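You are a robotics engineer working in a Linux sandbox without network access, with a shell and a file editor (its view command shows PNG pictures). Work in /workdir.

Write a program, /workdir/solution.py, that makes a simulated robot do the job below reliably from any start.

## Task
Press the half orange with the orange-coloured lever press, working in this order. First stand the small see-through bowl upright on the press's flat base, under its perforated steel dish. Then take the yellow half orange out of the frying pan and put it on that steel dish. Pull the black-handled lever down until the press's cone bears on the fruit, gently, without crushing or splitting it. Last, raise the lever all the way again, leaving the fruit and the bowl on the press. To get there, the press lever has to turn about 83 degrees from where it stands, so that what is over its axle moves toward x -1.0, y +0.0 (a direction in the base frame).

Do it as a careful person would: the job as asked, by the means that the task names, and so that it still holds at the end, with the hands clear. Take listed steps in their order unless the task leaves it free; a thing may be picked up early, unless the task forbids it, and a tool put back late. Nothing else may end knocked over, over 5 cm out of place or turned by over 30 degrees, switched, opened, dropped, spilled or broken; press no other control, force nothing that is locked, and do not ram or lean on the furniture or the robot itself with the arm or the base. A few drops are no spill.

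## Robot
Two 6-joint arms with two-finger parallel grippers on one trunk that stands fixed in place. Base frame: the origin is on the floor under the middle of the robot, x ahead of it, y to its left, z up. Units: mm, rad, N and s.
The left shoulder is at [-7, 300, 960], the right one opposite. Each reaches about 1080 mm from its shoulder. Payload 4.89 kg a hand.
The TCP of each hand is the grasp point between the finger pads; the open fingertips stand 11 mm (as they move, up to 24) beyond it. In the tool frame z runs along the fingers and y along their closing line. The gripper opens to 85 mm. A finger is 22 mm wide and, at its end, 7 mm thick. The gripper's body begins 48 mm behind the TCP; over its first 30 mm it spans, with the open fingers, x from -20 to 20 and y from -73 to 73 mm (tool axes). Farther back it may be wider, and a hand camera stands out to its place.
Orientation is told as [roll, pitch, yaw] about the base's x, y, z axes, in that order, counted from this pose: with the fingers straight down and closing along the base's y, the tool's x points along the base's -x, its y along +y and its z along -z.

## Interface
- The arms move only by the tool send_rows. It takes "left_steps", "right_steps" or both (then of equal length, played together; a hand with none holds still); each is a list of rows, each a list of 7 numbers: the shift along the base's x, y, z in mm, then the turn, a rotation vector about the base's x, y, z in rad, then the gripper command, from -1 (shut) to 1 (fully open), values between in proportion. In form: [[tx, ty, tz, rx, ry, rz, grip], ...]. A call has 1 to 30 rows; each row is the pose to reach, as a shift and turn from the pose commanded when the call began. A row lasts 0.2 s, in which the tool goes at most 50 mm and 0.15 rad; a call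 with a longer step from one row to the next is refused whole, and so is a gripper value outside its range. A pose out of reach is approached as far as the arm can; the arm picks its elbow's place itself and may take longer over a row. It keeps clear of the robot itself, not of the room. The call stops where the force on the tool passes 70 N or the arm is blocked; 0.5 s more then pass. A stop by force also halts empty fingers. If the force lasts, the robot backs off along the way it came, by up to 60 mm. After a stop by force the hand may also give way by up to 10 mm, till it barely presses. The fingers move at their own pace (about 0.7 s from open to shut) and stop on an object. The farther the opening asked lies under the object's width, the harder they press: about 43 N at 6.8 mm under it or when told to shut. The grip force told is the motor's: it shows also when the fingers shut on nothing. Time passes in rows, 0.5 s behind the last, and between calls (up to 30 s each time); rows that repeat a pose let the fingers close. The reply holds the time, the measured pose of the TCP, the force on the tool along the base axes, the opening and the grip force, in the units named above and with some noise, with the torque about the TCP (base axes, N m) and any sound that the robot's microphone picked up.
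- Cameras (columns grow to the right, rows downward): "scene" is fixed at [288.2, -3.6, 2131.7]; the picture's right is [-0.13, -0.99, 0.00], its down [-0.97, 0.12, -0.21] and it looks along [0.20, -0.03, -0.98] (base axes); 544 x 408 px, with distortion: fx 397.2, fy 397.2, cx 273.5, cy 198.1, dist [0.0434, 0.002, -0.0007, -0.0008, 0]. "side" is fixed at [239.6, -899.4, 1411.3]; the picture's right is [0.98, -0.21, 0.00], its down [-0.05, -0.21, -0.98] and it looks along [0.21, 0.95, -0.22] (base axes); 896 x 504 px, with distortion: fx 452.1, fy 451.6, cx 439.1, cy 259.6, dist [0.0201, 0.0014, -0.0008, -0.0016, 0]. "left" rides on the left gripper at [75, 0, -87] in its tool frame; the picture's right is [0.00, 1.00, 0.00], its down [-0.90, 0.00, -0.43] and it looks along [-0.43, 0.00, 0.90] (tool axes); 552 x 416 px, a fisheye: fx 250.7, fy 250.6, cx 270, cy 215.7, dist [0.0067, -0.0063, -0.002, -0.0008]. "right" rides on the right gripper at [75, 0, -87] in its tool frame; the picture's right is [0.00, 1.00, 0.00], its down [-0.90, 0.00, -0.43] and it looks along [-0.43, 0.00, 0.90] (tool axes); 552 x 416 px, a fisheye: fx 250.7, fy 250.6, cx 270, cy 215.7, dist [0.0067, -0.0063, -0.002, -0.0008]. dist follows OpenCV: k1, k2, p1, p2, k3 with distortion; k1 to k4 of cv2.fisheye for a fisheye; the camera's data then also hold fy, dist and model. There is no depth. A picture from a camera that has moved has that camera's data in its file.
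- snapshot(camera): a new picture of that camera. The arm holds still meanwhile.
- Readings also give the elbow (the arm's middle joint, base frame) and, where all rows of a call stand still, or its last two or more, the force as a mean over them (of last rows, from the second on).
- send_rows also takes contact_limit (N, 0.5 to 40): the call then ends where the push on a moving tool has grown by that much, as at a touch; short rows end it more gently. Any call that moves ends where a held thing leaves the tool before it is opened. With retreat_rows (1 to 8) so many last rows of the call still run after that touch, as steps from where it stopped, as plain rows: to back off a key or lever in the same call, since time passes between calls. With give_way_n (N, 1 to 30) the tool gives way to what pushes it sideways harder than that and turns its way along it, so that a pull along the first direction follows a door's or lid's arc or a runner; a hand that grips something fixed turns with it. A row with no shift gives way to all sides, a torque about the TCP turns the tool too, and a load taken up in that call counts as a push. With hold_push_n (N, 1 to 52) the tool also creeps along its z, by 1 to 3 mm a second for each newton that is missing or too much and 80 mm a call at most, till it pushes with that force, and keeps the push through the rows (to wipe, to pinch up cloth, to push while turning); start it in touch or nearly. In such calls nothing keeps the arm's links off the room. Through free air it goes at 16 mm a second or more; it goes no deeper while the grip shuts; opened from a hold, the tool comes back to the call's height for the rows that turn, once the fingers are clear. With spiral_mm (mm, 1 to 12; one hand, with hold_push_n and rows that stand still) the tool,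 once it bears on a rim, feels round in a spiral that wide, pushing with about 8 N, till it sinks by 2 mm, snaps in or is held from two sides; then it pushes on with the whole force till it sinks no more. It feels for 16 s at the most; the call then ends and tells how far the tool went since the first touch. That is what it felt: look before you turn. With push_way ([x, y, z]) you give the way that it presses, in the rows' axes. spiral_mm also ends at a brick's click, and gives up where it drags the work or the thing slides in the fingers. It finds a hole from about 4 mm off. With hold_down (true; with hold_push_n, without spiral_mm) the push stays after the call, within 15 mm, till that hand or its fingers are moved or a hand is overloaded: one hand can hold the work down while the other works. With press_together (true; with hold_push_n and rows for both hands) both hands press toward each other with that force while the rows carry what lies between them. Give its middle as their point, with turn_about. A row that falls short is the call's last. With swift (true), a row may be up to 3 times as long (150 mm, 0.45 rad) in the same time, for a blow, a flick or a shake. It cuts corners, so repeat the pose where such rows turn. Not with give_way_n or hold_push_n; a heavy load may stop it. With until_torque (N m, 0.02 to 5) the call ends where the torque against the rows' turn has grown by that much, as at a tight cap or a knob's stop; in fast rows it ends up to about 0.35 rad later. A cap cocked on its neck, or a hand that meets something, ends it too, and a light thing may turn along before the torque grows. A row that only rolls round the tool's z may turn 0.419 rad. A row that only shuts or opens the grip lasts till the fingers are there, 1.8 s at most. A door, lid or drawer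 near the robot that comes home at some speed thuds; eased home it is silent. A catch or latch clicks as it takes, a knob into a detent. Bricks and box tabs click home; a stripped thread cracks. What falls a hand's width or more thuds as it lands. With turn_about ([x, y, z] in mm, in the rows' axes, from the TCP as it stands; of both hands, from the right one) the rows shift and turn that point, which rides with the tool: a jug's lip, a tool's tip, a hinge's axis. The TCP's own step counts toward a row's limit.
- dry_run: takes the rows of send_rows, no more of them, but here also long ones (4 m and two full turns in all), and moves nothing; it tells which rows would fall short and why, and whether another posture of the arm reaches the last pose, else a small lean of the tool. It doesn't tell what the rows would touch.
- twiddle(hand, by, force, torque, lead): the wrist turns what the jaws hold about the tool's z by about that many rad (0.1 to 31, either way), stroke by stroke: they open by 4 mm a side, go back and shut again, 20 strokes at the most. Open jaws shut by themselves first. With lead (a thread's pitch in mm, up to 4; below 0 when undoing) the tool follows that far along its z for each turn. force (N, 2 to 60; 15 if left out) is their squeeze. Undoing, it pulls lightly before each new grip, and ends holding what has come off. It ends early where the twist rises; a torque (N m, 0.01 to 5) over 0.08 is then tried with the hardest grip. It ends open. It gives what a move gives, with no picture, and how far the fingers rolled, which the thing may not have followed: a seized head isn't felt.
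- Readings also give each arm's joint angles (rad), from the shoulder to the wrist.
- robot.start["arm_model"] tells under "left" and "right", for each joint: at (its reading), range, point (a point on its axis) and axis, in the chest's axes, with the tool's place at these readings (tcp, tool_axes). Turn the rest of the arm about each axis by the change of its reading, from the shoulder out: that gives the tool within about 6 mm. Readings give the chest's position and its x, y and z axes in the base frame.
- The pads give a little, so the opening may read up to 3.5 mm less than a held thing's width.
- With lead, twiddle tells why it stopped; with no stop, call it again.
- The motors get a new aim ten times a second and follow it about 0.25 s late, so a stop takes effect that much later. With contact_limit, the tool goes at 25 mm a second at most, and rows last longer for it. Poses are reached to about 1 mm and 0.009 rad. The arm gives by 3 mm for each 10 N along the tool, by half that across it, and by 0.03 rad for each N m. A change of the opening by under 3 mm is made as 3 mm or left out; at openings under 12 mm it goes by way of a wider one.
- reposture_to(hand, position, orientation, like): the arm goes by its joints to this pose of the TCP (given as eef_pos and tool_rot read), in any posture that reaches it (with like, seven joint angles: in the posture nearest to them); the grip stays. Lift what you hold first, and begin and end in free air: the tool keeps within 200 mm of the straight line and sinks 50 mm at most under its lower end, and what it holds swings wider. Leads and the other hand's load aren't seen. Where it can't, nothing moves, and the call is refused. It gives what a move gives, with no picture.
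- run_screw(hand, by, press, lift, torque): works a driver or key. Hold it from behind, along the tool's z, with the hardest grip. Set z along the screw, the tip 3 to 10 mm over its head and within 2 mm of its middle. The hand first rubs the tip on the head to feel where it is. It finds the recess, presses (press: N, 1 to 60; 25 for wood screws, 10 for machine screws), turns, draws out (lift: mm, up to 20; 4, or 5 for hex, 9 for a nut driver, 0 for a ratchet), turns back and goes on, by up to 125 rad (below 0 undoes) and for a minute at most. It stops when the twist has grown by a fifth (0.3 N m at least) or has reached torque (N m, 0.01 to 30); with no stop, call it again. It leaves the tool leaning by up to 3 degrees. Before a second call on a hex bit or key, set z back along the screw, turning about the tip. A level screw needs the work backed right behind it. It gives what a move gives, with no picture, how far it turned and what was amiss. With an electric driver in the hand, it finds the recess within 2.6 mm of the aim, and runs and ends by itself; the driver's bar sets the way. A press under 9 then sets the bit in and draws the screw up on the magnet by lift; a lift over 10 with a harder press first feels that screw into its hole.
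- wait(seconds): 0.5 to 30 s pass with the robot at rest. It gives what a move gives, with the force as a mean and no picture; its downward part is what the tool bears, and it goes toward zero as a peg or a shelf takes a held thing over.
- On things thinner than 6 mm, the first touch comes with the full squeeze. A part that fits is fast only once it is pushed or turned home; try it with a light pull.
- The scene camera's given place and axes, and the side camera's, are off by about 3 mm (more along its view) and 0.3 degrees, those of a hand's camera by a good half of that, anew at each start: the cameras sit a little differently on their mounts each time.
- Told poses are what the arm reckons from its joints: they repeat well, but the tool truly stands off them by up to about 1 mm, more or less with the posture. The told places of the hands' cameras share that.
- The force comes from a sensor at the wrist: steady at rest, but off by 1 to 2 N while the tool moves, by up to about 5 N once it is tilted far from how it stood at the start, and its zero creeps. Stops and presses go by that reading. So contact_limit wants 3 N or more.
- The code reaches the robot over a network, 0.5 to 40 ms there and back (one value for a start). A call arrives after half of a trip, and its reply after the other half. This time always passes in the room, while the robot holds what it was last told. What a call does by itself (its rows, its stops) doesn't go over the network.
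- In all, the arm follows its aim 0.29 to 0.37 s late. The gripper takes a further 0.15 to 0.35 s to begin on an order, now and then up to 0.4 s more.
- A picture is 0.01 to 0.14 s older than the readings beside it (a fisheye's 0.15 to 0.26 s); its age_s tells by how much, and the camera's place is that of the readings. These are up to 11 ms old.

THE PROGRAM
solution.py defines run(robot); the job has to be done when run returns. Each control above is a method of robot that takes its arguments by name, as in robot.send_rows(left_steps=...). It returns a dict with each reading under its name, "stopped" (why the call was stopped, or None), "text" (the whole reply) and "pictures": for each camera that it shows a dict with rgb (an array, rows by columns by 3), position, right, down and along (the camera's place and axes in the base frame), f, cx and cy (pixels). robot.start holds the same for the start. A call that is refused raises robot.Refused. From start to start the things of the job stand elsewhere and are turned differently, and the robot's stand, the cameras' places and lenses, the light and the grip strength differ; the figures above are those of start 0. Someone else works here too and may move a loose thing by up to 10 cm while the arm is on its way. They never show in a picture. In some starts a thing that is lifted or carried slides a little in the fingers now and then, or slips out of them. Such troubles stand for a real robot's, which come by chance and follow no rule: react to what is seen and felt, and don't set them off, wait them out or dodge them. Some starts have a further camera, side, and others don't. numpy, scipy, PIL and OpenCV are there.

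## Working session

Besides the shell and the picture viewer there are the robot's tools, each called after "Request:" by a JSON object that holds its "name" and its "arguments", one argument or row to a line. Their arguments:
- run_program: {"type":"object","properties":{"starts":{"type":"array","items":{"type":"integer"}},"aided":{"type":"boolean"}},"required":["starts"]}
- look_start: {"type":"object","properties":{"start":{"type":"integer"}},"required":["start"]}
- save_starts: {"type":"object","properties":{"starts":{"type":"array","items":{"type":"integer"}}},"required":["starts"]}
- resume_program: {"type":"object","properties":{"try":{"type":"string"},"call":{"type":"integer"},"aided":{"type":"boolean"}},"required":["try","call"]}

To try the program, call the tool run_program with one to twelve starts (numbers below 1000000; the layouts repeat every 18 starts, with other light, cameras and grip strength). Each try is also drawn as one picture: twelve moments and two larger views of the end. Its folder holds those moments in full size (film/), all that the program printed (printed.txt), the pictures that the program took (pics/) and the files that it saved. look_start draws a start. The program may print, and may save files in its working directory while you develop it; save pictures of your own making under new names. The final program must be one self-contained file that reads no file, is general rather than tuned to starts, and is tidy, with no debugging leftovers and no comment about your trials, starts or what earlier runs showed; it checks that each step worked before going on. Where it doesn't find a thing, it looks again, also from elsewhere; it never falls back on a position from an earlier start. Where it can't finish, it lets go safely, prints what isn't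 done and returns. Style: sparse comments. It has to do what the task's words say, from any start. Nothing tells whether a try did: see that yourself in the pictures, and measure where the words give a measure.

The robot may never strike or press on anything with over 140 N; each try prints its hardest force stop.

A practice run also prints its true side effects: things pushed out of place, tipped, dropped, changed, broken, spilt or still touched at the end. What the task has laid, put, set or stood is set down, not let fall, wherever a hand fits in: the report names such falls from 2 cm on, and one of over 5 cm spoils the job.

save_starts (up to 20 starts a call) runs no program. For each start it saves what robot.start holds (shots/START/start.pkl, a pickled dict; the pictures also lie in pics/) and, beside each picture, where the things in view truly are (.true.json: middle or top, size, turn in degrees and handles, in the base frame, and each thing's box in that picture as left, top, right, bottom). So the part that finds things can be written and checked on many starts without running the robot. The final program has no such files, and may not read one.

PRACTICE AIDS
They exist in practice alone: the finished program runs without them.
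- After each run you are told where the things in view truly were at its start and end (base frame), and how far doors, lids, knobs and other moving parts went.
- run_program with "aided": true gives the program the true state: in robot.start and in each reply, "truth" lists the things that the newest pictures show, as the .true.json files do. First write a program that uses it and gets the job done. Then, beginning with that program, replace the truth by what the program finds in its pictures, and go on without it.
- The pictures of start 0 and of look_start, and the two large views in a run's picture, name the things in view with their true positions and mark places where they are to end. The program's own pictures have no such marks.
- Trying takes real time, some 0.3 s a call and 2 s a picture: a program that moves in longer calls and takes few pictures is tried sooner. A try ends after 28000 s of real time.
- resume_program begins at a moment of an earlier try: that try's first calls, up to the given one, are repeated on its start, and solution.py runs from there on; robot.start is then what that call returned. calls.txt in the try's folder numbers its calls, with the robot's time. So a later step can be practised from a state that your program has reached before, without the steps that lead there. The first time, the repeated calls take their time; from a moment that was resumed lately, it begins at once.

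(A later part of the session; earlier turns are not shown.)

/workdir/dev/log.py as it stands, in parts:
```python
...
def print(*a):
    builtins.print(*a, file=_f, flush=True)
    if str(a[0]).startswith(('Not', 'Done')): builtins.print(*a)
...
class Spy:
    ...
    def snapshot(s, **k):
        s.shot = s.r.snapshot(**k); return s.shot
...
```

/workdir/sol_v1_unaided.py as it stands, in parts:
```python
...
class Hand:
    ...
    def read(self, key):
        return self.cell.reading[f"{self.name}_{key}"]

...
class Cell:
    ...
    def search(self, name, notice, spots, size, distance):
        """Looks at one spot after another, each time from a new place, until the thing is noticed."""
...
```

```bash
cd /workdir; grep -h -E "grip<pinch" runs/0{19,2}*/log.txt | awk '{for(i=1;i<=NF;i++) if($i=="w"){w=$(i+1);f=$(i+2)}; if(f>1.5) print (index($3,"deepen")?"deep":"flat"), w, f, (index($0,"held")?"HELD":"")}' | sort -k1,1 -k3,3n | awk '{a[$1]=a[$1]" "$2"/"$3$4} END{for(k in a) print k":"a[k]}'
```

```text
flat: 64.5/6.9 64.5/7.0 64.5/7.2 65.2/7.2 65.1/7.4 64.4/7.5 64.5/7.5 64.8/7.5 65.1/7.6 64.5/7.7 65.1/7.8 64.5/7.9 64.8/7.9 64.4/8.0 65.1/8.0 65.1/8.0 65.1/8.1 65.1/8.1 65.2/8.2 63.9/8.3 64.1/8.3 65.1/8.3 65.2/8.3 63.6/8.4 64.5/8.4 64.7/8.4 64.8/8.4 65.1/8.4 65.1/8.5 65.1/8.5 65.1/8.5 64.8/8.6 64.8/8.6 64.4/8.7 64.8/8.9 64.8/9.0 63.9/9.1 64.8/9.1 64.8/9.1 64.5/9.2 64.5/9.3 64.5/9.3 64.7/9.3 64.7/9.4 64.8/9.5 64.1/9.7 64.8/9.7 63.9/9.8 64.9/9.8 63.9/9.9 64.8/9.9 64.8/9.9 64.8/9.9 64.9/9.9 64.7/10.0 64.1/10.1 64.8/10.1 64.8/10.1 64.1/10.2 64.7/10.2 64.8/10.2 64.8/10.3 63.9/10.4 64.4/10.4 64.8/10.4 64.1/10.5 64.4/10.5 64.4/10.6 63.6/10.7 64.1/10.7 64.4/10.7 64.4/10.7 64.1/10.8 64.1/10.8 64.4/10.8 64.8/10.8 64.4/10.9 64.4/10.9 64.5/10.9 63.6/11.0 64.4/11.0 64.4/11.0 64.3/11.1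 64.4/11.1 64.4/11.1 64.4/11.1 64.4/11.1 64.4/11.1 64.4/11.2 64.4/11.3 64.4/11.3 64.4/11.5 64.4/11.6 64.5/11.6 64.4/11.7 64.4/11.8 63.1/12.0 63.6/12.0 64.4/12.2 64.4/12.2 63.5/12.3 64.3/12.3 64.5/12.3 64.7/12.3 64.3/12.7 63.9/12.8 64.1/12.8 64.3/12.9 64.1/14.0 63.9/14.2
deep: 59.1/1.6 60.0/1.8 61.9/1.8 60.0/2.4 59.3/3.4 59.2/3.6 64.3/3.7HELD 60.8/5.4 65.1/7.2 64.8/7.7 65.7/7.7 64.8/7.9 65.1/7.9 64.8/8.0 65.1/8.0 65.2/8.0 65.1/8.1 59.9/8.2 64.8/8.2 65.1/8.2 65.5/8.2 64.8/8.3 65.1/8.4 65.7/8.4 64.8/8.5 65.5/8.5 64.8/8.6 64.1/8.7 65.7/8.7 65.2/8.8 65.5/8.9 64.8/9.0 65.7/9.0 65.2/9.1 64.8/9.2 64.4/9.3 65.1/9.4 65.1/9.4 64.4/9.5 64.8/9.5 65.1/9.5 65.1/9.6 64.5/9.7 65.2/9.7 65.2/9.7 65.3/9.8 65.2/10.1 65.3/10.1 64.5/10.2 64.4/10.3 65.1/10.3 65.2/10.3 65.3/10.3 64.4/10.4 64.8/10.4 65.2/10.4 65.2/10.4 65.5/10.4HELD 64.5/10.5 64.8/10.5 65.1/10.5 65.2/10.5 65.2/10.5 65.1/10.6 65.1/10.6 65.2/10.6 63.9/10.7 64.8/10.7 63.9/10.8 64.4/10.8 65.1/10.8 64.5/11.0 65.2/11.0 65.2/11.0 65.2/11.2 64.8/11.3 66.0/11.3HELD 64.8/11.5 64.8/11.6 64.1/11.7 64.8/11.7 64.9/12.0 65.2/12.1 64.8/12.6 62.4/12.7 64.7/12.9 64.4/13.5 64.7/13.5 64.3/13.8 64.5/14.5 64.3/14.6 64.3/15.1
```

```bash
cd /workdir; cat > solution.py <<'E'
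import numpy as np
def run(robot):
    def show(t, s):
        T = {t['name']: t for t in s.get('truth', [])}
        print(t, s['clock'], s['left_width'], s['left_gripper_force'], s['left_contact_force'], (s.get('stopped') or '')[:55], T.get('orange half', ''))
    def grip(w, n=3):
        s = robot.send_rows(left_steps=[[0,0,0,0,0,0,w/42.5-1]]*n); show(f'grip {w}', s); return s
    show('start', robot.start); show('snap', robot.snapshot(camera='left'))
    for _ in range(8): show('wait', robot.wait(seconds=0.5))
    show('snap', robot.snapshot(camera='left'))
    grip(68.5); show('snap', robot.snapshot(camera='left')); s = grip(62.7); print(s['text'])
    for _ in range(6): show('wait', robot.wait(seconds=0.5))
    show('snap', robot.snapshot(camera='left'))
E
```

```text
(no output)
```

Request:
{"name": "resume_program", "arguments": {
  "try": "026_start107",
  "call": 46,
  "aided": true
}}

```text
start 107: the program crashed; ended at 109 s after 1 calls; force stops 0; side effects: orange half is still touched; picture: runs/035_start107/film.png
truly, at the start (base frame, mm): clear bowl middle [905.0, -72.0, 883.0], turned 0.0 degrees; press foot top [635.0, -160.0, 874.0], turned -90.0 degrees; orange half middle [750.0, 115.0, 1005.0], turned 0.0 degrees; press dish top [640.0, -160.0, 1032.0], turned -90.0 degrees; press lever middle [727.0, -160.0, 1221.0], turned to 95.0 degrees (shut 0.0, open 95.0)
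truly, at the end (base frame, mm): clear bowl middle [626.0, -158.0, 897.0], turned -32.0 degrees; press foot top [635.0, -160.0, 874.0], turned -90.0 degrees; orange half middle [822.0, 116.0, 1022.0], turned 0.0 degrees; press dish top [640.0, -160.0, 1032.0], turned -90.0 degrees; press lever middle [727.0, -160.0, 1221.0], turned to 95.0 degrees (shut 0.0, open 95.0); frying pan middle [694.0, 163.0, 1016.0], turned 141.0 degrees; right stove knob middle [575.0, 155.0, 911.0], turned to 0.0 degrees (shut 0.0, open 160.0); citrus press middle [655.0, -160.0, 976.0], turned -90.0 degrees; salt bowl lid middle [922.0, -195.0, 939.0], turned 0.0 degrees; salt bowl middle [922.0, -195.0, 891.0], turned 0.0 degrees; black pot middle [755.0, 542.0, 1044.0], turned 55.0 degrees; glass pot lid middle [755.0, 542.0, 1123.0], turned 0.0 degrees
truly, parts that move: press lever turns from 0 (shut) to 95 (open) degrees: 95 at the start, 95 to 95 on the way, 95 at the end; right stove knob turns from 0 (shut) to 160 (open) degrees: 0 at the start, 0 to 0 on the way, 0 at the end
start 109.2 64.3 14.6 [2.1, -0.9, 2.3]  {'name': 'orange half', 'centre': [822.0, 116.0, 1022.0], 'size': [68.0, 68.0, 33.0], 'yaw': 0.0, 'tilt': 35, 'foot_top_z': [989.0, 1055.0]}
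Traceback (most recent call last):
  File "solution.py", line 8, in run
    show('start', robot.start); show('snap', robot.snapshot(camera='left'))
                                ~~~~^^^^^^^^^^^^^^^^^^^^^^^^^^^^^^^^^^^^^^^
  File "solution.py", line 5, in show
    print(t, s['clock'], s['left_width'], s['left_gripper_force'], s['left_contact_force'], (s.get('stopped') or '')[:55], T.get('orange half', ''))
             ~^^^^^^^^^
KeyError: 'clock'
```

```bash
cd /workdir; sed -i "s/s\['clock'\], s\['left_width'\], s\['left_gripper_force'\], s\['left_contact_force'\]/*[s.get(k,'') for k in ('clock','left_width','left_gripper_force','left_contact_force')]/; s/T.get('orange half', '')/*[T['orange half'][k] for k in ('centre','size','tilt') if 'orange half' in T]/" solution.py
```

```text
(no output)
```

Request:
{"name": "resume_program", "arguments": {
  "try": "026_start107",
  "call": 46,
  "aided": true
}}

```text
start 107: the program ran to its end; ended at 127 s after 20 calls; force stops 0; side effects: orange half is still touched; picture: runs/036_start107/film.png
truly, at the start (base frame, mm): clear bowl middle [905.0, -72.0, 883.0], turned 0.0 degrees; press foot top [635.0, -160.0, 874.0], turned -90.0 degrees; orange half middle [750.0, 115.0, 1005.0], turned 0.0 degrees; press dish top [640.0, -160.0, 1032.0], turned -90.0 degrees; press lever middle [727.0, -160.0, 1221.0], turned to 95.0 degrees (shut 0.0, open 95.0)
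truly, at the end (base frame, mm): clear bowl middle [626.0, -158.0, 897.0], turned -32.0 degrees; press foot top [635.0, -160.0, 874.0], turned -90.0 degrees; orange half middle [823.0, 117.0, 1021.0], turned 0.0 degrees; press dish top [640.0, -160.0, 1032.0], turned -90.0 degrees; press lever middle [727.0, -160.0, 1221.0], turned to 95.0 degrees (shut 0.0, open 95.0); frying pan middle [695.0, 163.0, 1016.0], turned 141.0 degrees; right stove knob middle [575.0, 155.0, 911.0], turned to 0.0 degrees (shut 0.0, open 160.0); citrus press middle [655.0, -160.0, 976.0], turned -90.0 degrees; salt bowl lid middle [922.0, -195.0, 939.0], turned 0.0 degrees; salt bowl middle [922.0, -195.0, 891.0], turned 0.0 degrees; black pot middle [755.0, 542.0, 1044.0], turned 55.0 degrees; glass pot lid middle [755.0, 542.0, 1123.0], turned 0.0 degrees
truly, parts that move: press lever turns from 0 (shut) to 95 (open) degrees: 95 at the start, 95 to 95 on the way, 95 at the end; right stove knob turns from 0 (shut) to 160 (open) degrees: 0 at the start, 0 to 0 on the way, 0 at the end
1.9, -0.5, 2.1]  [822.0, 116.0, 1022.0] [68.0, 68.0, 33.0] 35
wait 111.3 64.3 14.5 [2.0, -0.7, 1.9]  [822.0, 116.0, 1022.0] [68.0, 68.0, 33.0] 35
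wait 112.3 64.3 14.6 [1.8, -0.8, 2.1]  [822.0, 116.0, 1022.0] [68.0, 68.0, 33.0] 35
wait 113.3 64.3 14.9 [1.8, -0.7, 2.0]  [822.0, 116.0, 1022.0] [68.0, 68.0, 33.0] 35
wait 114.3 64.3 15.0 [1.7, -0.8, 2.0]  [822.0, 116.0, 1022.0] [68.0, 68.0, 33.0] 35
wait 115.3 64.3 14.7 [1.7, -0.7, 2.1]  [822.0, 116.0, 1022.0] [68.0, 68.0, 33.0] 35
wait 116.3 64.3 14.9 [1.8, -0.8, 2.0]  [822.0, 116.0, 1022.0] [68.0, 68.0, 33.0] 35
wait 117.3 64.3 14.5 [2.1, -1.0, 2.0]  [822.0, 116.0, 1022.0] [68.0, 68.0, 33.0] 35
snap      [822.0, 116.0, 1022.0] [68.0, 68.0, 33.0] 35
grip 68.5 119.0 69.1 0.1 [2.5, -0.7, 2.0]  [822.0, 117.0, 1022.0] [68.0, 68.0, 33.0] 35
snap      [822.0, 117.0, 1022.0] [68.0, 68.0, 33.0] 35
grip 62.7 121.3 63.6 5.2 [2.1, -1.4, 1.5] stopped in row 3 (left hand): the held thing left the t [823.0, 117.0, 1021.0] [68.0, 68.0, 33.0] 34
clock: 121.3
left_eef_pos: [821.1, 116.5, 1012.0]
left_tool_rot: [-0.007, -0.667, 0.005]
left_contact_force: [2.1, -1.4, 1.5]
left_mean force: [1.79, -0.89, 2.75]
left_wrist_torque: [0.11, 0.46, 0.13]
left_width: 63.6
left_gripper_force: 5.2
left_joint angles: [0.262, 0.592, 0.0, 1.431, 2.674, 1.728, 0.213]
left_elbow: [286.9, 352.2, 1312.9]
right_eef_pos: [599.4, -378.5, 1067.1]
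right_tool_rot: [-1.301, 1.567, -2.869]
right_contact_force: [0.7, -0.4, -3.2]
right_mean force: [0.33, -0.63, -3.17]
right_wrist_torque: [0.38, -0.01, 0.09]
right_width: 85.2
right_gripper_force: 0.1
right_joint angles: [-0.59, 0.503, 0.0, 1.503, 0.436, 0.593, 0.003]
right_elbow: [234.1, -528.0, 1333.2]
left joints allow a turn about the tool's z of: [3.142, -2.793]
chest position: [-0.0, -0.1, 960.1]
chest axes: [[1.0, 0.0, 0.0], [0.0, 1.0, 0.0], [0.0, 0.0, 1.0]]
stopped in row 3 (left hand): the held thing left the tool; the commanded pose is now the measured one
wait 122.3 63.6 5.0 [2.7, -0.9, 1.5]  [823.0, 117.0, 1021.0] [68.0, 68.0, 33.0] 34
wait 123.3 63.6 4.9 [2.7, -0.7, 1.6]  [823.0, 117.0, 1021.0] [68.0, 68.0, 33.0] 34
wait 124.4 63.6 5.9 [2.4, -1.1, 1.6]  [823.0, 117.0, 1021.0] [68.0, 68.0, 33.0] 34
wait 125.4 63.6 4.5 [2.7, -1.0, 1.4]  [823.0, 117.0, 1021.0] [68.0, 68.0, 33.0] 34
wait 126.4 63.6 5.2 [2.7, -1.2, 1.4]  [823.0, 117.0, 1021.0] [68.0, 68.0, 33.0] 34
wait 127.4 63.6 5.6 [2.6, -1.2, 1.3]  [823.0, 117.0, 1021.0] [68.0, 68.0, 33.0] 34
snap      [823.0, 117.0, 1021.0] [68.0, 68.0, 33.0] 34
```

```bash
cd /workdir; for f in runs/0{1[4-9],2}*/log.txt; do awk -v f=$(basename $(dirname $f)) '/grip<pinch/{for(i=1;i<=NF;i++) if($i=="w"){w=$(i+1);F=$(i+2)}; s=s" "w"/"F(index($0,"held")?"H":""); if(F>13.4||index($0,"held"))hot=1; kind=index($3,"deepen")?"deep":"flat"; next} {if(hot)print f,kind,s, "->", $3, $(NF>14?10:1); s="";hot=0}' $f; done; grep -l "held thing" runs/*/log.txt | while read f; do grep -h "held thing" $f | grep -v bowl | sed "s|^|$(basename $(dirname $f))|" | cut -c1-125; done
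```

```text
011_start6 101 l slide<carry_fruit<place_fruit 7 [110.  275.  170.7] w 62.5 0.1 F [0.1 0.1 0.1] : the held thing left the too
011_start6 126 l move<carry_fruit<place_fruit 3 [104.9 267.  181. ] w 62.5 0.0 F [1.2 0.  0.7] : the held thing left the tool
012_start8 96 l move<carry_fruit<place_fruit 20 [ 61.1 186.9 231.2] w 62.1 0.0 F [ 0.5  0.8 -0.8] : the held thing left the t
012_start8 121 l grip<pinch<take_fruit<place_fruit 3 [ 74.3 212.2 147.3] w 59.7 0.2 F [0.1 0.4 3.9] : the held thing left the
012_start8 132 l slide<carry_fruit<place_fruit 7 [ 73.9 212.  166.8] w 50.8 0.4 F [ 0.3  0.2 -0.9] : the held thing left the 
017_start0 165 l grip<deepen_grip<place_fruit 3 [191.8 271.8 155.4] w 69.1 0.0 F [0.6 0.6 2.2] : the held thing left the tool
018_start0 186 l _run_code 29 [120.9 273.6 160.2] w 61.9 1.3 F [ 0.4 -0.4  0.9] ): the held thing left the tool; the comma
018_start0 288 l _run_code 29 [140.8 273.8 169.1] w 61.2 0.0 F [1.5 1.  2. ] ): the held thing left the tool; the comma
020_start0 193 l lift_fruit 26 [168.1 270.9 166.7] w 57.6 0.1 F [0.6 0.3 0.8] ): the held thing left the tool; the comma
022_start29 90 l deepen_grip<place_fruit 26 [154.3 274.  163. ] w 61.7 0.7 F [-0.3 -2.6  0.2] ): the held thing left the tool
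023_start12 104 l deepen_grip 24 [107.5 323.6 156.6] w 62.5 3.4 F [ 0.2 -0.  -0.3] ): the held thing left the tool; the comma
023_start12 134 l deepen_grip 24 [106.7 326.2 158.9] w 61.6 1.1 F [0.5 0.7 0.9] ): the held thing left the tool; the comma
025_start29 107 l grip<pinch<deepen_grip<place_fruit 3 [183.6 273.  151.8] w 66.0 11.3 F [-1.  -3.2  1.6] : the held thing le
025_start29 108 l grip<pinch<deepen_grip<place_fruit 3 [183.8 273.  151.6] w 65.5 10.4 F [-1.2 -3.2  1.6] : the held thing le
025_start29 110 l lift_fruit<place_fruit 29 [167.2 273.  160.2] w 58.3 9.8 F [ 0.4 -3.6  1. ] : the held thing left the tool;
025_start29 136 l deepen_grip<place_fruit 24 [163.8 273.1 155.7] w 61.9 3.9 F [-0.4 -2.1 -0.3] ): the held thing left the too
025_start39 136 l deepen_grip<place_fruit 24 [168.3 273.4 155.1] w 62.3 5.1 F [ 0.1 -0.3 -1.4] ): the held thing left the too
027_start107 148 l grip<pinch<deepen_grip<place_fruit 3 [187.4 275.1 155.6] w 64.3 3.7 F [ 1.7 -0.7  2.4] : the held thing le
027_start107 149 l grip<pinch<deepen_grip<place_fruit 3 [186.9 274.7 155.9] w 66.8 0.1 F [ 2.2 -0.7  2.1] : the held thing leawk: cmd. line:1: error: attempt to use non-function `F' in function call
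awk: cmd. line:1: error: attempt to use non-function `F' in function call
awk: cmd. line:1: error: attempt to use non-function `F' in function call
awk: cmd. line:1: error: attempt to use non-function `F' in function call
awk: cmd. line:1: error: attempt to use non-function `F' in function call
awk: cmd. line:1: error: attempt to use non-function `F' in function call
awk: cmd. line:1: error: attempt to use non-function `F' in function call
awk: cmd. line:1: error: attempt to use non-function `F' in function call
awk: cmd. line:1: error: attempt to use non-function `F' in function call
awk: cmd. line:1: error: attempt to use non-function `F' in function call
awk: cmd. line:1: error: attempt to use non-function `F' in function call
awk: cmd. line:1: error: attempt to use non-function `F' in function call
awk: cmd. line:1: error: attempt to use non-function `F' in function call
awk: cmd. line:1: error: attempt to use non-function `F' in function call
awk: cmd. line:1: error: attempt to use non-function `F' in function call
awk: cmd. line:1: error: attempt to use non-function `F' in function call
awk: cmd. line:1: error: attempt to use non-function `F' in function call
awk: cmd. line:1: error: attempt to use non-function `F' in function call
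awk: cmd. line:1: error: attempt to use non-function `F' in function call
awk: cmd. line:1: error: attempt to use non-function `F' in function call
awk: cmd. line:1: error: attempt to use non-function `F' in function call
awk: cmd. line:1: error: attempt to use non-function `F' in function call
awk: cmd. line:1: error: attempt to use non-function `F' in function call
awk: cmd. line:1: error: attempt to use non-function `F' in function call
awk: cmd. line:1: error: attempt to use non-function `F' in function call
awk: cmd. line:1: error: attempt to use non-function `F' in function call
awk: cmd. line:1: error: attempt to use non-function `F' in function call
awk: cmd. line:1: error: attempt to use non-function `F' in function call
awk: cmd. line:1: error: attempt to use non-function `F' in function call
awk: cmd. line:1: error: attempt to use non-function `F' in function call
awk: cmd. line:1: error: attempt to use non-function `F' in function call
awk: cmd. line:1: error: attempt to use non-function `F' in function call
awk: cmd. line:1: error: attempt to use non-function `F' in function call
awk: cmd. line:1: error: attempt to use non-function `F' in function call
awk: cmd. line:1: error: attempt to use non-function `F' in function call
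awk: cmd. line:1: error: attempt to use non-function `F' in function call
awk: cmd. line:1: error: attempt to use non-function `F' in function call
awk: cmd. line:1: error: attempt to use non-function `F' in function call
awk: cmd. line:1: error: attempt to use non-function `F' in function call
awk: cmd. line:1: error: attempt to use non-function `F' in function call
awk: cmd. line:1: error: attempt to use non-function `F' in function call
awk: cmd. line:1: error: attempt to use non-function `F' in function call
awk: cmd. line:1: error: attempt to use non-function `F' in function call
awk: cmd. line:1: error: attempt to use non-function `F' in function call
awk: cmd. line:1: error: attempt to use non-function `F' in function call
```

```bash
cd /workdir; cat > dev/pinches.py <<'E'
import glob,re,sys
for f in sorted(glob.glob('runs/*/log.txt')):
    if f[5:8] < (sys.argv[1] if len(sys.argv)>1 else '000'): continue
    s=[]; 
    for l in open(f):
        if 'grip<pinch' in l:
            w,F=map(float,re.search(r' w ([\d.]+) ([\d.]+)',l).groups()); s.append((w,F,'H'*('held' in l))); kind='deep' if 'deepen' in l else 'flat'
        elif s:
            if any(F>13.4 or h for w,F,h in s): print(f[5:-8],kind,*[f'{w}/{F}{h}' for w,F,h in s])
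            s=[]
E
python3 dev/pinches.py
```

```text
012_start8 flat 62.4/0.3 69.5/0.0 59.7/0.2H 65.6/0.0 55.9/1.8 63.2/0.0 54.7/4.9 60.0/0.1 54.4/9.2
022_start21 deep 64.7/13.5 68.2/0.1 65.1/10.6
022_start29 flat 64.1/14.0 68.4/0.1 64.8/8.6
022_start29 deep 64.3/13.8 68.4/0.0 64.8/10.4
024_start35 flat 63.9/14.2 68.5/0.2 64.8/8.4 69.1/0.0 63.9/12.8
024_start35 deep 64.5/14.5 68.5/0.0 65.1/8.0 69.8/0.1 64.8/12.6
024_start38 deep 64.4/13.5 68.3/0.1 65.1/9.4
025_start29 deep 64.3/14.6 68.4/0.0 66.0/11.3H 65.5/10.4H
027_start107 deep 64.3/15.1 68.4/0.1 64.3/3.7H 66.8/0.1H 70.3/0.2 62.4/12.7
```

```bash
cd /workdir; cat > dev/gexp.py <<'E'
def run(robot):
    out = []
    for w in SEQ:
        if w == 'w': s = robot.wait(seconds=1)
        elif isinstance(w, list): s = robot.send_rows(left_steps=[[0,0,0,0,0,0,x/42.5-1] for x in w]); w = f'{w[0]}..{w[-1]}'
        else: s = robot.send_rows(left_steps=[[0,0,0,0,0,0,w/42.5-1]]*3)
        out.append(f"{w}:{s['left_width']}/{s['left_gripper_force']}{'H' if s['stopped'] else ''}")
    print(*out)
E
(echo "SEQ=[62.7,69,62.7,69,62.7,69,62.3,69,62,69,61.7,69,62.7,69,61.4,69,62.7,69,62.7,69,62.7]"; cat dev/gexp.py) > solution.py
```

```text
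(no output)
```

Request:
{"name": "resume_program", "arguments": {
  "try": "026_start107",
  "call": 45
}}

```text
start 107: the program ran to its end; ended at 144 s after 21 calls; force stops 0; side effects: orange half is still touched; picture: runs/037_start107/film.png
truly, at the start (base frame, mm): clear bowl middle [905.0, -72.0, 883.0], turned 0.0 degrees; press foot top [635.0, -160.0, 874.0], turned -90.0 degrees; orange half middle [750.0, 115.0, 1005.0], turned 0.0 degrees; press dish top [640.0, -160.0, 1032.0], turned -90.0 degrees; press lever middle [727.0, -160.0, 1221.0], turned to 95.0 degrees (shut 0.0, open 95.0)
truly, at the end (base frame, mm): clear bowl middle [626.0, -158.0, 897.0], turned -32.0 degrees; press foot top [635.0, -160.0, 874.0], turned -90.0 degrees; orange half middle [826.0, 117.0, 1021.0], turned 0.0 degrees; press dish top [640.0, -160.0, 1032.0], turned -90.0 degrees; press lever middle [727.0, -160.0, 1221.0], turned to 95.0 degrees (shut 0.0, open 95.0); frying pan middle [697.0, 162.0, 1016.0], turned 142.0 degrees; right stove knob middle [575.0, 155.0, 911.0], turned to 0.0 degrees (shut 0.0, open 160.0); citrus press middle [655.0, -160.0, 976.0], turned -90.0 degrees; salt bowl lid middle [922.0, -195.0, 939.0], turned 0.0 degrees; salt bowl middle [922.0, -195.0, 891.0], turned 0.0 degrees; black pot middle [755.0, 542.0, 1044.0], turned 55.0 degrees; glass pot lid middle [755.0, 542.0, 1123.0], turned 0.0 degrees
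truly, parts that move: press lever turns from 0 (shut) to 95 (open) degrees: 95 at the start, 95 to 95 on the way, 95 at the end; right stove knob turns from 0 (shut) to 160 (open) degrees: 0 at the start, 0 to 0 on the way, 0 at the end
62.7:65.2/10.5 69:69.1/0.1 62.7:72.8/0.0H 69:69.1/0.1 62.7:63.6/4.9 69:68.8/0.0 62.3:63.6/5.5 69:69.6/0.2 62:63.6/5.6 69:68.8/0.1 61.7:64.8/0.1H 69:69.1/0.1 62.7:65.2/0.1H 69:69.1/0.1 61.4:62.8/5.1 69:69.1/0.0 62.7:62.8/4.5 69:69.1/0.0 62.7:62.8/4.7 69:69.1/0.0 62.7:62.8/4.7
```

```bash
cd /workdir; cat > dev/gexp.py <<'E'
def run(robot):
    import cv2, numpy as np
    out = []; pics = []
    for w in SEQ:
        if w == 's':
            s = robot.snapshot(camera='left'); o = {t['name']: t for t in s['truth']}['orange half']; pics.append(s['pictures']['left']['rgb'][170:416, 130:420]); out.append(f"{o['centre']} t{o['tilt']}"); continue
        if w == 'w': s = robot.wait(seconds=1)
        elif isinstance(w, list): s = robot.send_rows(left_steps=[[0,0,0,0,0,0,x/42.5-1] for x in w]); w = f'{w[0]}..{w[-1]}'
        else: s = robot.send_rows(left_steps=[[0,0,0,0,0,0,w/42.5-1]]*3)
        out.append(f"{w}:{s['left_width']}/{s['left_gripper_force']}{'H' if s['stopped'] else ''}")
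    print(*out)
    if pics: cv2.imwrite('seq.png', cv2.resize(np.vstack([np.hstack(pics[i:i+3]) for i in range(0, len(pics), 3)]), None, fx=1.6, fy=1.6)[..., ::-1])
E
(echo "SEQ=['s',62.7,'s',69,62.7,'s','w','w','s',69,'s',62.7,'s']"; cat dev/gexp.py) > solution.py
```

```text
(no output)
```

Request:
{"name": "resume_program", "arguments": {
  "try": "026_start107",
  "call": 45,
  "aided": true
}}

```text
start 107: the program ran to its end; ended at 119 s after 13 calls; force stops 0; side effects: orange half is still touched; picture: runs/038_start107/film.png
truly, at the start (base frame, mm): clear bowl middle [905.0, -72.0, 883.0], turned 0.0 degrees; press foot top [635.0, -160.0, 874.0], turned -90.0 degrees; orange half middle [750.0, 115.0, 1005.0], turned 0.0 degrees; press dish top [640.0, -160.0, 1032.0], turned -90.0 degrees; press lever middle [727.0, -160.0, 1221.0], turned to 95.0 degrees (shut 0.0, open 95.0)
truly, at the end (base frame, mm): clear bowl middle [626.0, -158.0, 897.0], turned -32.0 degrees; press foot top [635.0, -160.0, 874.0], turned -90.0 degrees; orange half middle [823.0, 116.0, 1022.0], turned 0.0 degrees; press dish top [640.0, -160.0, 1032.0], turned -90.0 degrees; press lever middle [727.0, -160.0, 1221.0], turned to 95.0 degrees (shut 0.0, open 95.0); frying pan middle [695.0, 163.0, 1016.0], turned 141.0 degrees; right stove knob middle [575.0, 155.0, 911.0], turned to 0.0 degrees (shut 0.0, open 160.0); citrus press middle [655.0, -160.0, 976.0], turned -90.0 degrees; salt bowl lid middle [922.0, -195.0, 939.0], turned 0.0 degrees; salt bowl middle [922.0, -195.0, 891.0], turned 0.0 degrees; black pot middle [755.0, 542.0, 1044.0], turned 55.0 degrees; glass pot lid middle [755.0, 542.0, 1123.0], turned 0.0 degrees
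truly, parts that move: press lever turns from 0 (shut) to 95 (open) degrees: 95 at the start, 95 to 95 on the way, 95 at the end; right stove knob turns from 0 (shut) to 160 (open) degrees: 0 at the start, 0 to 0 on the way, 0 at the end
[822.0, 116.0, 1022.0] t35 62.7:64.8/0.1H [823.0, 116.0, 1022.0] t35 69:69.6/0.1 62.7:64.0/3.2 [823.0, 116.0, 1022.0] t35 w:64.0/3.5 w:64.0/3.1 [823.0, 116.0, 1022.0] t35 69:69.6/0.3 [823.0, 116.0, 1022.0] t35 62.7:64.0/3.8 [823.0, 116.0, 1022.0] t35
```

View /workdir/runs/038_start107/seq.png

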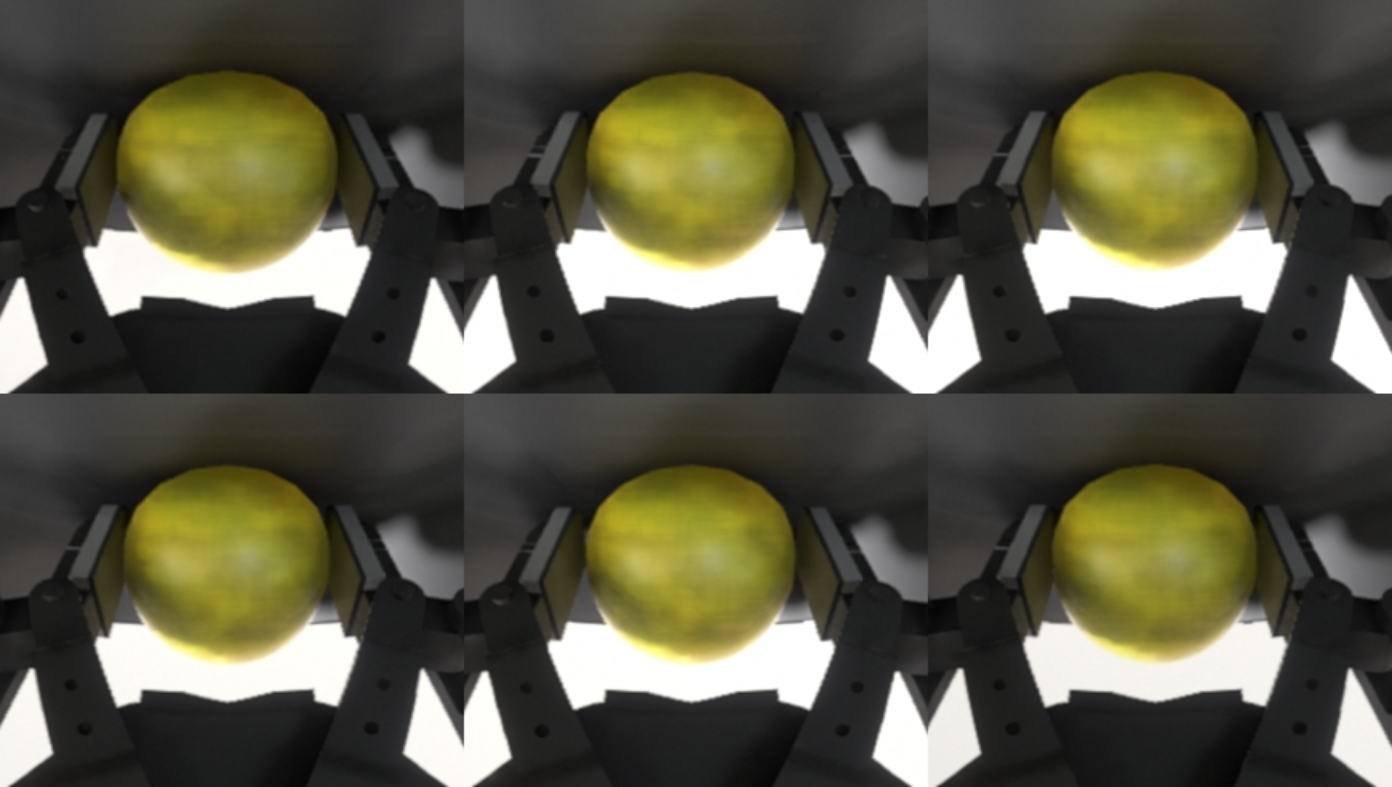

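```bash
cd /workdir; (echo "SEQ=[65.8,62.7,69]*10+[64.6,61.5,69]*6"; cat dev/gexp.py) > solution.py
```

```text
(no output)
```

Request:
{"name": "resume_program", "arguments": {
  "try": "026_start107",
  "call": 45
}}

```text
start 107: the program ran to its end; ended at 181 s after 48 calls; force stops 0; side effects: none; picture: runs/039_start107/film.png
truly, at the start (base frame, mm): clear bowl middle [905.0, -72.0, 883.0], turned 0.0 degrees; press foot top [635.0, -160.0, 874.0], turned -90.0 degrees; orange half middle [750.0, 115.0, 1005.0], turned 0.0 degrees; press dish top [640.0, -160.0, 1032.0], turned -90.0 degrees; press lever middle [727.0, -160.0, 1221.0], turned to 95.0 degrees (shut 0.0, open 95.0)
truly, at the end (base frame, mm): clear bowl middle [626.0, -158.0, 897.0], turned -32.0 degrees; press foot top [635.0, -160.0, 874.0], turned -90.0 degrees; orange half middle [824.0, 114.0, 1020.0], turned -2.0 degrees; press dish top [640.0, -160.0, 1032.0], turned -90.0 degrees; press lever middle [727.0, -160.0, 1221.0], turned to 95.0 degrees (shut 0.0, open 95.0); frying pan middle [698.0, 162.0, 1016.0], turned 141.0 degrees; citrus press middle [655.0, -160.0, 976.0], turned -90.0 degrees; right stove knob middle [575.0, 155.0, 911.0], turned to 0.0 degrees (shut 0.0, open 160.0); salt bowl lid middle [922.0, -195.0, 939.0], turned 0.0 degrees; salt bowl middle [922.0, -195.0, 891.0], turned 0.0 degrees; black pot middle [755.0, 542.0, 1044.0], turned 55.0 degrees; glass pot lid middle [755.0, 542.0, 1123.0], turned 0.0 degrees
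truly, parts that move: press lever turns from 0 (shut) to 95 (open) degrees: 95 at the start, 95 to 95 on the way, 95 at the end; right stove knob turns from 0 (shut) to 160 (open) degrees: 0 at the start, 0 to 0 on the way, 0 at the end
65.8:69.6/0.0H 62.7:65.2/0.2H 69:69.1/0.0 65.8:66.0/0.1 62.7:64.3/4.2H 69:68.8/0.0 65.8:66.0/0.1 62.7:63.6/5.1 69:68.8/0.0 65.8:66.0/0.1 62.7:66.0/0.0H 69:69.1/0.1 65.8:66.0/0.1 62.7:64.8/1.4H 69:69.1/0.0 65.8:66.0/0.0 62.7:65.5/0.0H 69:69.1/0.0 65.8:66.5/0.1 62.7:63.6/4.8 69:68.8/0.1 65.8:65.5/0.2 62.7:64.0/2.9 69:69.6/0.0 65.8:66.5/0.1 62.7:63.6/3.2 69:69.1/0.0 65.8:66.5/0.2 62.7:63.1/5.3 69:69.6/0.1 64.6:64.8/0.2 61.5:64.3/0.4H 69:69.1/0.1 64.6:64.3/0.2 61.5:62.8/4.2 69:69.1/0.1 64.6:64.3/0.0 61.5:65.2/1.4H 69:69.1/0.2 64.6:65.2/0.0 61.5:62.4/6.8 69:69.6/0.0 64.6:64.3/0.1 61.5:62.8/4.0 69:69.6/0.0 64.6:64.3/0.1 61.5:63.6/1.5H 69:69.1/0.0
```

```bash
cd /workdir; (echo "SEQ=[62.7,69]*8+[61.5,69]*8"; cat dev/gexp.py) > solution.py; sed -n 36,50p runs/026_start106/calls.txt | tr '\n' ';'
```

```text
36 94.6 s send_rows;37 96.3 s send_rows;38 99.0 s send_rows;39 100.7 s send_rows;40 102.2 s send_rows;41 103.8 s send_rows;42 110.3 s send_rows;43 111.6 s send_rows;44 113.2 s send_rows;45 117.9 s send_rows;46 122.3 s send_rows;47 122.3 s snapshot;48 123.6 s send_rows;49 126.0 s send_rows;50 128.1 s send_rows;
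```

Request:
{"name": "resume_program", "arguments": {
  "try": "026_start107",
  "call": 37
}}

```text
start 107: the program ran to its end; ended at 144 s after 32 calls; force stops 0; side effects: none; picture: runs/040_start107/film.png
truly, at the start (base frame, mm): clear bowl middle [905.0, -72.0, 883.0], turned 0.0 degrees; press foot top [635.0, -160.0, 874.0], turned -90.0 degrees; orange half middle [750.0, 115.0, 1005.0], turned 0.0 degrees; press dish top [640.0, -160.0, 1032.0], turned -90.0 degrees; press lever middle [727.0, -160.0, 1221.0], turned to 95.0 degrees (shut 0.0, open 95.0)
truly, at the end (base frame, mm): clear bowl middle [626.0, -158.0, 897.0], turned -32.0 degrees; press foot top [635.0, -160.0, 874.0], turned -90.0 degrees; orange half middle [748.0, 116.0, 1005.0], turned 0.0 degrees; press dish top [640.0, -160.0, 1032.0], turned -90.0 degrees; press lever middle [727.0, -160.0, 1221.0], turned to 95.0 degrees (shut 0.0, open 95.0); frying pan middle [692.0, 162.0, 1016.0], turned 141.0 degrees; right stove knob middle [575.0, 155.0, 911.0], turned to 0.0 degrees (shut 0.0, open 160.0); citrus press middle [655.0, -160.0, 976.0], turned -90.0 degrees; salt bowl lid middle [922.0, -195.0, 939.0], turned 0.0 degrees; salt bowl middle [922.0, -195.0, 891.0], turned 0.0 degrees; black pot middle [755.0, 542.0, 1044.0], turned 55.0 degrees; glass pot lid middle [755.0, 542.0, 1123.0], turned 0.0 degrees
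truly, parts that move: press lever turns from 0 (shut) to 95 (open) degrees: 95 at the start, 95 to 95 on the way, 95 at the end; right stove knob turns from 0 (shut) to 160 (open) degrees: 0 at the start, 0 to 0 on the way, 0 at the end
62.7:64.3/3.6H 69:69.1/0.1 62.7:63.6/6.0 69:69.1/0.1 62.7:62.8/12.4 69:68.8/0.1 62.7:64.0/3.4 69:69.6/0.0 62.7:63.6/3.3 69:69.6/0.1 62.7:63.1/6.5 69:68.8/0.1 62.7:64.0/4.1H 69:69.6/0.2 62.7:63.6/2.6 69:69.1/0.0 61.5:62.8/5.5 69:69.6/0.0 61.5:62.8/4.9 69:69.6/0.1 61.5:63.1/5.0 69:69.6/0.2 61.5:62.4/6.3 69:69.1/0.1 61.5:63.6/0.0H 69:68.8/0.1 61.5:61.9/5.7 69:69.6/0.0 61.5:62.4/3.2 69:69.1/0.0 61.5:61.6/5.8 69:69.1/0.1
```

Request:
{"name": "resume_program", "arguments": {
  "try": "026_start106",
  "call": 38
}}

```text
start 106: the program ran to its end; ended at 156 s after 32 calls; force stops 0; side effects: none; picture: runs/041_start106/film.png
truly, at the start (base frame, mm): clear bowl middle [905.0, -72.0, 883.0], turned 0.0 degrees; press foot top [635.0, -160.0, 874.0], turned -90.0 degrees; orange half middle [750.0, 115.0, 1005.0], turned 0.0 degrees; press dish top [640.0, -160.0, 1032.0], turned -90.0 degrees; press lever middle [727.0, -160.0, 1221.0], turned to 95.0 degrees (shut 0.0, open 95.0)
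truly, at the end (base frame, mm): clear bowl middle [627.0, -157.0, 897.0], turned -32.0 degrees; press foot top [635.0, -160.0, 874.0], turned -90.0 degrees; orange half middle [826.0, 116.0, 1020.0], turned 0.0 degrees; press dish top [640.0, -160.0, 1032.0], turned -90.0 degrees; press lever middle [727.0, -160.0, 1221.0], turned to 95.0 degrees (shut 0.0, open 95.0); frying pan middle [699.0, 161.0, 1016.0], turned 142.0 degrees; right stove knob middle [575.0, 155.0, 911.0], turned to 0.0 degrees (shut 0.0, open 160.0); citrus press middle [655.0, -160.0, 976.0], turned -90.0 degrees; salt bowl lid middle [922.0, -195.0, 939.0], turned 0.0 degrees; salt bowl middle [922.0, -195.0, 891.0], turned 0.0 degrees; black pot middle [755.0, 542.0, 1044.0], turned 55.0 degrees; glass pot lid middle [755.0, 542.0, 1123.0], turned 0.0 degrees
truly, parts that move: press lever turns from 0 (shut) to 95 (open) degrees: 95 at the start, 95 to 95 on the way, 95 at the end; right stove knob turns from 0 (shut) to 160 (open) degrees: 0 at the start, 0 to 0 on the way, 0 at the end
62.7:65.9/6.3 69:69.1/0.0 62.7:65.9/6.8 69:69.1/0.1 62.7:65.6/7.5 69:68.8/0.1 62.7:65.9/6.8 69:69.1/0.0 62.7:65.9/5.9 69:69.1/0.0 62.7:65.6/6.9 69:68.8/0.1 62.7:65.9/6.5 69:69.1/0.0 62.7:65.9/5.9 69:69.1/0.1 61.5:65.6/8.4 69:69.4/0.1 61.5:65.6/8.7 69:69.4/0.0 61.5:65.6/8.9 69:69.4/0.2 61.5:65.6/8.8 69:69.4/0.1 61.5:65.6/9.0 69:69.4/0.0 61.5:65.6/9.2 69:69.4/0.0 61.5:65.6/8.1 69:69.4/0.2 61.5:65.6/8.7 69:69.4/0.1
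```

```bash
cd /workdir; cat > dev/gtab.py <<'E'
import glob,re
rows=[]
for f in sorted(glob.glob('runs/02[2457]*/log.txt')):
    t=open(f).read()
    def g(p):
        m=re.search(p+r'[^\n]* w ([\d.]+) ([\d.]+)',t); return tuple(map(float,m.groups())) if m else (0,0)
    rows.append((g('grip<pinch<take')[1],f[5:-8],g('grip<place_bowl'),g('grip<take_bowl'),g('grip<take_fruit'),g('grip<pinch<take'),g('grip<deepen'),g('grip<pinch<deepen'),g('grip<take_lever<press 3 \[-?\d\d?\.')))
for r in sorted(rows): print(r[1].ljust(13),*[f'{a}/{b}'.ljust(10) for a,b in r[2:8]])
E
python3 dev/gtab.py 2>/dev/null
```

```text
024_start37   38.4/0.0   7.2/25.7   85.1/0.0   65.2/7.2   68.8/0.1   65.5/8.2  
024_start41   38.0/0.0   8.0/21.3   85.2/0.0   65.2/8.2   68.8/0.1   65.2/8.0  
022_start27   38.0/0.1   8.1/29.7   85.3/0.0   65.2/8.3   68.7/0.0   65.5/8.5  
024_start32   38.5/0.0   5.7/18.0   85.3/0.2   64.7/8.4   69.7/0.1   61.6/0.1  
024_start33   37.8/0.0   5.5/22.7   85.0/0.0   65.1/8.4   69.0/0.1   65.5/8.9  
022_start25   38.4/0.0   8.4/32.8   85.2/0.0   64.8/8.9   68.8/0.1   65.2/11.2 
022_start22   37.6/0.1   8.0/27.4   85.2/0.0   64.8/9.0   69.2/0.0   65.2/10.1 
022_start7    38.0/0.0   8.5/28.0   85.1/0.1   64.8/9.1   69.1/0.1   65.2/8.8  
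025_start31   38.1/0.0   5.7/32.5   85.2/0.2   64.8/9.7   68.7/0.0   65.1/9.4  
024_start36   38.4/0.0   8.4/23.3   85.3/0.0   64.9/9.8   69.5/0.1   65.1/10.8 
024_start31   38.1/0.0   5.7/32.8   85.2/0.0   64.8/9.9   68.7/0.1   65.1/9.6  
025_start36   38.4/0.0   8.4/22.8   85.3/0.1   64.9/9.9   69.3/0.0   65.1/9.5  
022_start23   38.1/0.1   7.7/35.5   85.1/0.1   64.8/10.1  68.8/0.1   65.3/10.1 
024_start30   37.9/0.1   5.5/26.3   85.2/0.1   64.8/10.1  68.9/0.1   64.8/11.3 
022_start24   38.4/0.1   8.4/28.9   85.1/0.0   64.7/10.2  68.9/0.1   65.2/10.5 
022_start26   38.0/0.0   8.5/21.6   85.2/0.1   64.8/10.2  69.2/0.0   65.2/9.7  
025_start30   37.9/0.1   5.5/26.9   85.2/0.1   64.8/10.3  68.9/0.1   65.3/10.3 
024_start38   38.4/0.0   6.9/37.2   84.9/0.0   64.4/10.8  69.7/0.0   64.4/13.5 
025_start12   38.0/0.1   5.6/41.7   85.1/0.0   64.4/10.9  69.7/0.1   65.2/10.5 
022_start12   38.0/0.1   5.6/40.8   85.1/0.0   64.4/11.1  69.7/0.1   65.2/11.0 
022_start21   37.8/0.0   6.6/39.0   85.0/0.1   64.4/11.1  69.4/0.0   61.6/0.1  
022_start28   38.4/0.0   8.4/33.2   84.7/0.1   64.3/11.1  69.6/0.0   64.8/11.5 
024_start39   38.3/0.1   7.5/33.9   84.7/0.0   64.4/11.6  68.7/0.0   65.2/12.1 
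025_start39   38.3/0.1   7.5/33.7   85.3/0.0   64.4/11.8  69.6/0.0   61.5/0.0  
022_start6    38.1/0.1   8.5/33.2   85.1/0.0   64.4/12.2  69.6/0.1   64.8/11.7 
024_start34   38.4/0.1   5.6/35.0   85.2/0.0   64.4/12.2  69.2/0.0   64.7/12.9 
024_start40   38.1/0.1   7.3/35.7   84.7/0.0   64.5/12.3  69.5/0.1   64.9/12.0 
025_start29   37.7/0.2   7.7/42.9   84.7/0.1   64.3/12.7  69.6/0.1   64.3/14.6 
022_start29   37.7/0.2   7.7/42.4   84.7/0.0   64.1/12.8  69.1/0.1   64.3/13.8 
027_start107  37.9/0.1   5.5/42.5   85.2/0.0   64.3/12.9  69.6/0.0   61.6/0.0  
024_start35   38.4/0.0   7.1/42.3   84.9/0.1   63.9/14.2  69.1/0.0   64.5/14.5 
```

```bash
cd /workdir; cat > dev/callof.py <<'E'
import sys,re
for d in sys.argv[2:]:
    calls=[l.split() for l in open(f'runs/{d}/calls.txt') if 'send_rows' in l]
    log=[l for l in open(f'runs/{d}/log.txt') if re.match(r' ?\d+ [lr] ',l)]
    print(d,[(c[0],l.split()[2][:22]) for c,l in zip(calls,log) if re.search(sys.argv[1],l)])
E
python3 dev/callof.py pinch 024_start35 022_start29 022_start12
```

```text
024_start35 [('38', 'grip<pinch<take_fruit<'), ('39', 'grip<pinch<take_fruit<'), ('40', 'grip<pinch<take_fruit<'), ('41', 'grip<pinch<take_fruit<'), ('42', 'grip<pinch<take_fruit<'), ('50', 'grip<pinch<deepen_grip'), ('51', 'grip<pinch<deepen_grip'), ('52', 'grip<pinch<deepen_grip'), ('53', 'grip<pinch<deepen_grip'), ('54', 'grip<pinch<deepen_grip')]
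022_start29 [('33', 'grip<pinch<take_fruit<'), ('46', 'grip<pinch<take_fruit<'), ('47', 'grip<pinch<take_fruit<'), ('48', 'grip<pinch<take_fruit<'), ('54', 'grip<pinch<deepen_grip'), ('55', 'grip<pinch<deepen_grip'), ('56', 'grip<pinch<deepen_grip')]
022_start12 [('32', 'grip<pinch<take_fruit<'), ('38', 'grip<pinch<deepen_grip')]
```

Request:
{"name": "resume_program", "arguments": {
  "try": "024_start35",
  "call": 49
}}

```text
start 35: the program ran to its end; ended at 177 s after 32 calls; force stops 0; side effects: none; picture: runs/042_start35/film.png
truly, at the start (base frame, mm): clear bowl middle [905.0, -72.0, 883.0], turned 0.0 degrees; press foot top [635.0, -160.0, 874.0], turned -90.0 degrees; orange half middle [750.0, 115.0, 1005.0], turned 0.0 degrees; press dish top [640.0, -160.0, 1032.0], turned -90.0 degrees; press lever middle [727.0, -160.0, 1221.0], turned to 95.0 degrees (shut 0.0, open 95.0)
truly, at the end (base frame, mm): clear bowl middle [628.0, -162.0, 897.0], turned -36.0 degrees; press foot top [635.0, -160.0, 874.0], turned -90.0 degrees; orange half middle [828.0, 112.0, 1022.0], turned 1.0 degrees; press dish top [640.0, -160.0, 1032.0], turned -90.0 degrees; press lever middle [727.0, -160.0, 1221.0], turned to 95.0 degrees (shut 0.0, open 95.0); frying pan middle [698.0, 161.0, 1016.0], turned 142.0 degrees; citrus press middle [655.0, -160.0, 976.0], turned -90.0 degrees; right stove knob middle [575.0, 155.0, 911.0], turned to 0.0 degrees (shut 0.0, open 160.0); salt bowl lid middle [922.0, -195.0, 939.0], turned 0.0 degrees; salt bowl middle [922.0, -195.0, 891.0], turned 0.0 degrees; black pot middle [755.0, 542.0, 1044.0], turned 55.0 degrees; glass pot lid middle [755.0, 542.0, 1123.0], turned 0.0 degrees
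truly, parts that move: press lever turns from 0 (shut) to 95 (open) degrees: 95 at the start, 95 to 95 on the way, 95 at the end; right stove knob turns from 0 (shut) to 160 (open) degrees: 0 at the start, 0 to 0 on the way, 0 at the end
62.7:64.8/0.0H 69:69.1/0.0 62.7:63.5/4.7 69:69.1/0.1 62.7:63.5/4.9 69:69.1/0.1 62.7:66.0/0.0H 69:68.8/0.1 62.7:63.5/4.9 69:69.1/0.1 62.7:63.5/5.6 69:68.8/0.0 62.7:66.7/0.1H 69:69.8/0.2 62.7:63.5/5.0 69:69.1/0.1 61.5:62.3/1.3H 69:69.1/0.1 61.5:62.9/5.3 69:68.8/0.1 61.5:63.9/0.0H 69:69.1/0.0 61.5:62.3/5.8 69:68.8/0.1 61.5:62.9/5.5 69:68.8/0.2 61.5:62.3/6.4 69:68.8/0.2 61.5:63.2/4.5H 69:68.8/0.1 61.5:63.5/1.0H 69:69.1/0.0
```

Request:
{"name": "resume_program", "arguments": {
  "try": "022_start29",
  "call": 53
}}

```text
start 29: the program ran to its end; ended at 184 s after 32 calls; force stops 0; side effects: none; picture: runs/043_start29/film.png
truly, at the start (base frame, mm): clear bowl middle [729.0, -63.0, 883.0], turned -179.0 degrees; press foot top [485.0, -160.0, 874.0], turned -90.0 degrees; orange half middle [600.0, 115.0, 1005.0], turned 0.0 degrees; press dish top [490.0, -160.0, 1032.0], turned -90.0 degrees; press lever middle [577.0, -160.0, 1221.0], turned to 95.0 degrees (shut 0.0, open 95.0); frying pan middle [542.0, 162.0, 1016.0], turned 141.0 degrees; glass pot lid middle [605.0, 542.0, 1123.0], turned 0.0 degrees; ginger root middle [613.0, -289.0, 1574.0], turned 60.0 degrees; black pot middle [605.0, 542.0, 1044.0], turned 55.0 degrees; right stove knob middle [425.0, 155.0, 911.0], turned to 0.0 degrees (shut 0.0, open 160.0); steel plate middle [650.0, -300.0, 1570.0], turned 0.0 degrees; yellow-rimmed sieve middle [650.0, -334.0, 1610.0], turned -90.0 degrees; big red cooker switch middle [824.0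, 445.0, 1416.0], turned to 0.0 degrees (shut 0.0, open 22.0); small red socket switch middle [824.0, 487.0, 1432.0], turned to 0.0 degrees (shut 0.0, open 22.0)
truly, at the end (base frame, mm): clear bowl middle [479.0, -157.0, 897.0], turned 141.0 degrees; press foot top [485.0, -160.0, 874.0], turned -90.0 degrees; orange half middle [681.0, 108.0, 1022.0], turned 0.0 degrees; press dish top [490.0, -160.0, 1032.0], turned -90.0 degrees; press lever middle [577.0, -160.0, 1221.0], turned to 95.0 degrees (shut 0.0, open 95.0); frying pan middle [552.0, 157.0, 1016.0], turned 141.0 degrees; citrus press middle [505.0, -160.0, 976.0], turned -90.0 degrees; right stove knob middle [425.0, 155.0, 911.0], turned to 0.0 degrees (shut 0.0, open 160.0); salt bowl lid middle [772.0, -195.0, 939.0], turned 0.0 degrees; salt bowl middle [772.0, -195.0, 891.0], turned 0.0 degrees; black pot middle [605.0, 542.0, 1044.0], turned 55.0 degrees; glass pot lid middle [605.0, 542.0, 1123.0], turned 0.0 degrees
truly, parts that move: press lever turns from 0 (shut) to 95 (open) degrees: 95 at the start, 95 to 95 on the way, 95 at the end; right stove knob turns from 0 (shut) to 160 (open) degrees: 0 at the start, 0 to 0 on the way, 0 at the end; big red cooker switch turns from 0 (shut) to 22 (open) degrees: 0 at the start, 0 to 0 on the way, 0 at the end; small red socket switch turns from 0 (shut) to 22 (open) degrees: 0 at the start, 0 to 0 on the way, 0 at the end
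62.7:69.6/2.1H 69:68.9/0.1 62.7:66.5/1.7H 69:68.9/0.0 62.7:66.0/1.5H 69:68.9/0.0 62.7:66.0/7.8H 69:68.9/0.0 62.7:62.9/36.1H 69:69.1/0.0 62.7:62.4/32.2 69:68.9/0.0 62.7:66.0/2.0H 69:69.6/0.0 62.7:65.3/6.3 69:69.1/0.1 61.5:64.1/11.8 69:69.1/0.1 61.5:70.3/1.9H 69:69.1/0.0 61.5:64.1/8.2 69:69.1/0.1 61.5:64.1/7.9 69:69.1/0.0 61.5:64.1/8.8 69:69.1/0.1 61.5:64.1/7.9 69:69.1/0.0 61.5:64.1/11.1 69:68.9/0.1 61.5:64.1/11.0 69:68.9/0.1
```

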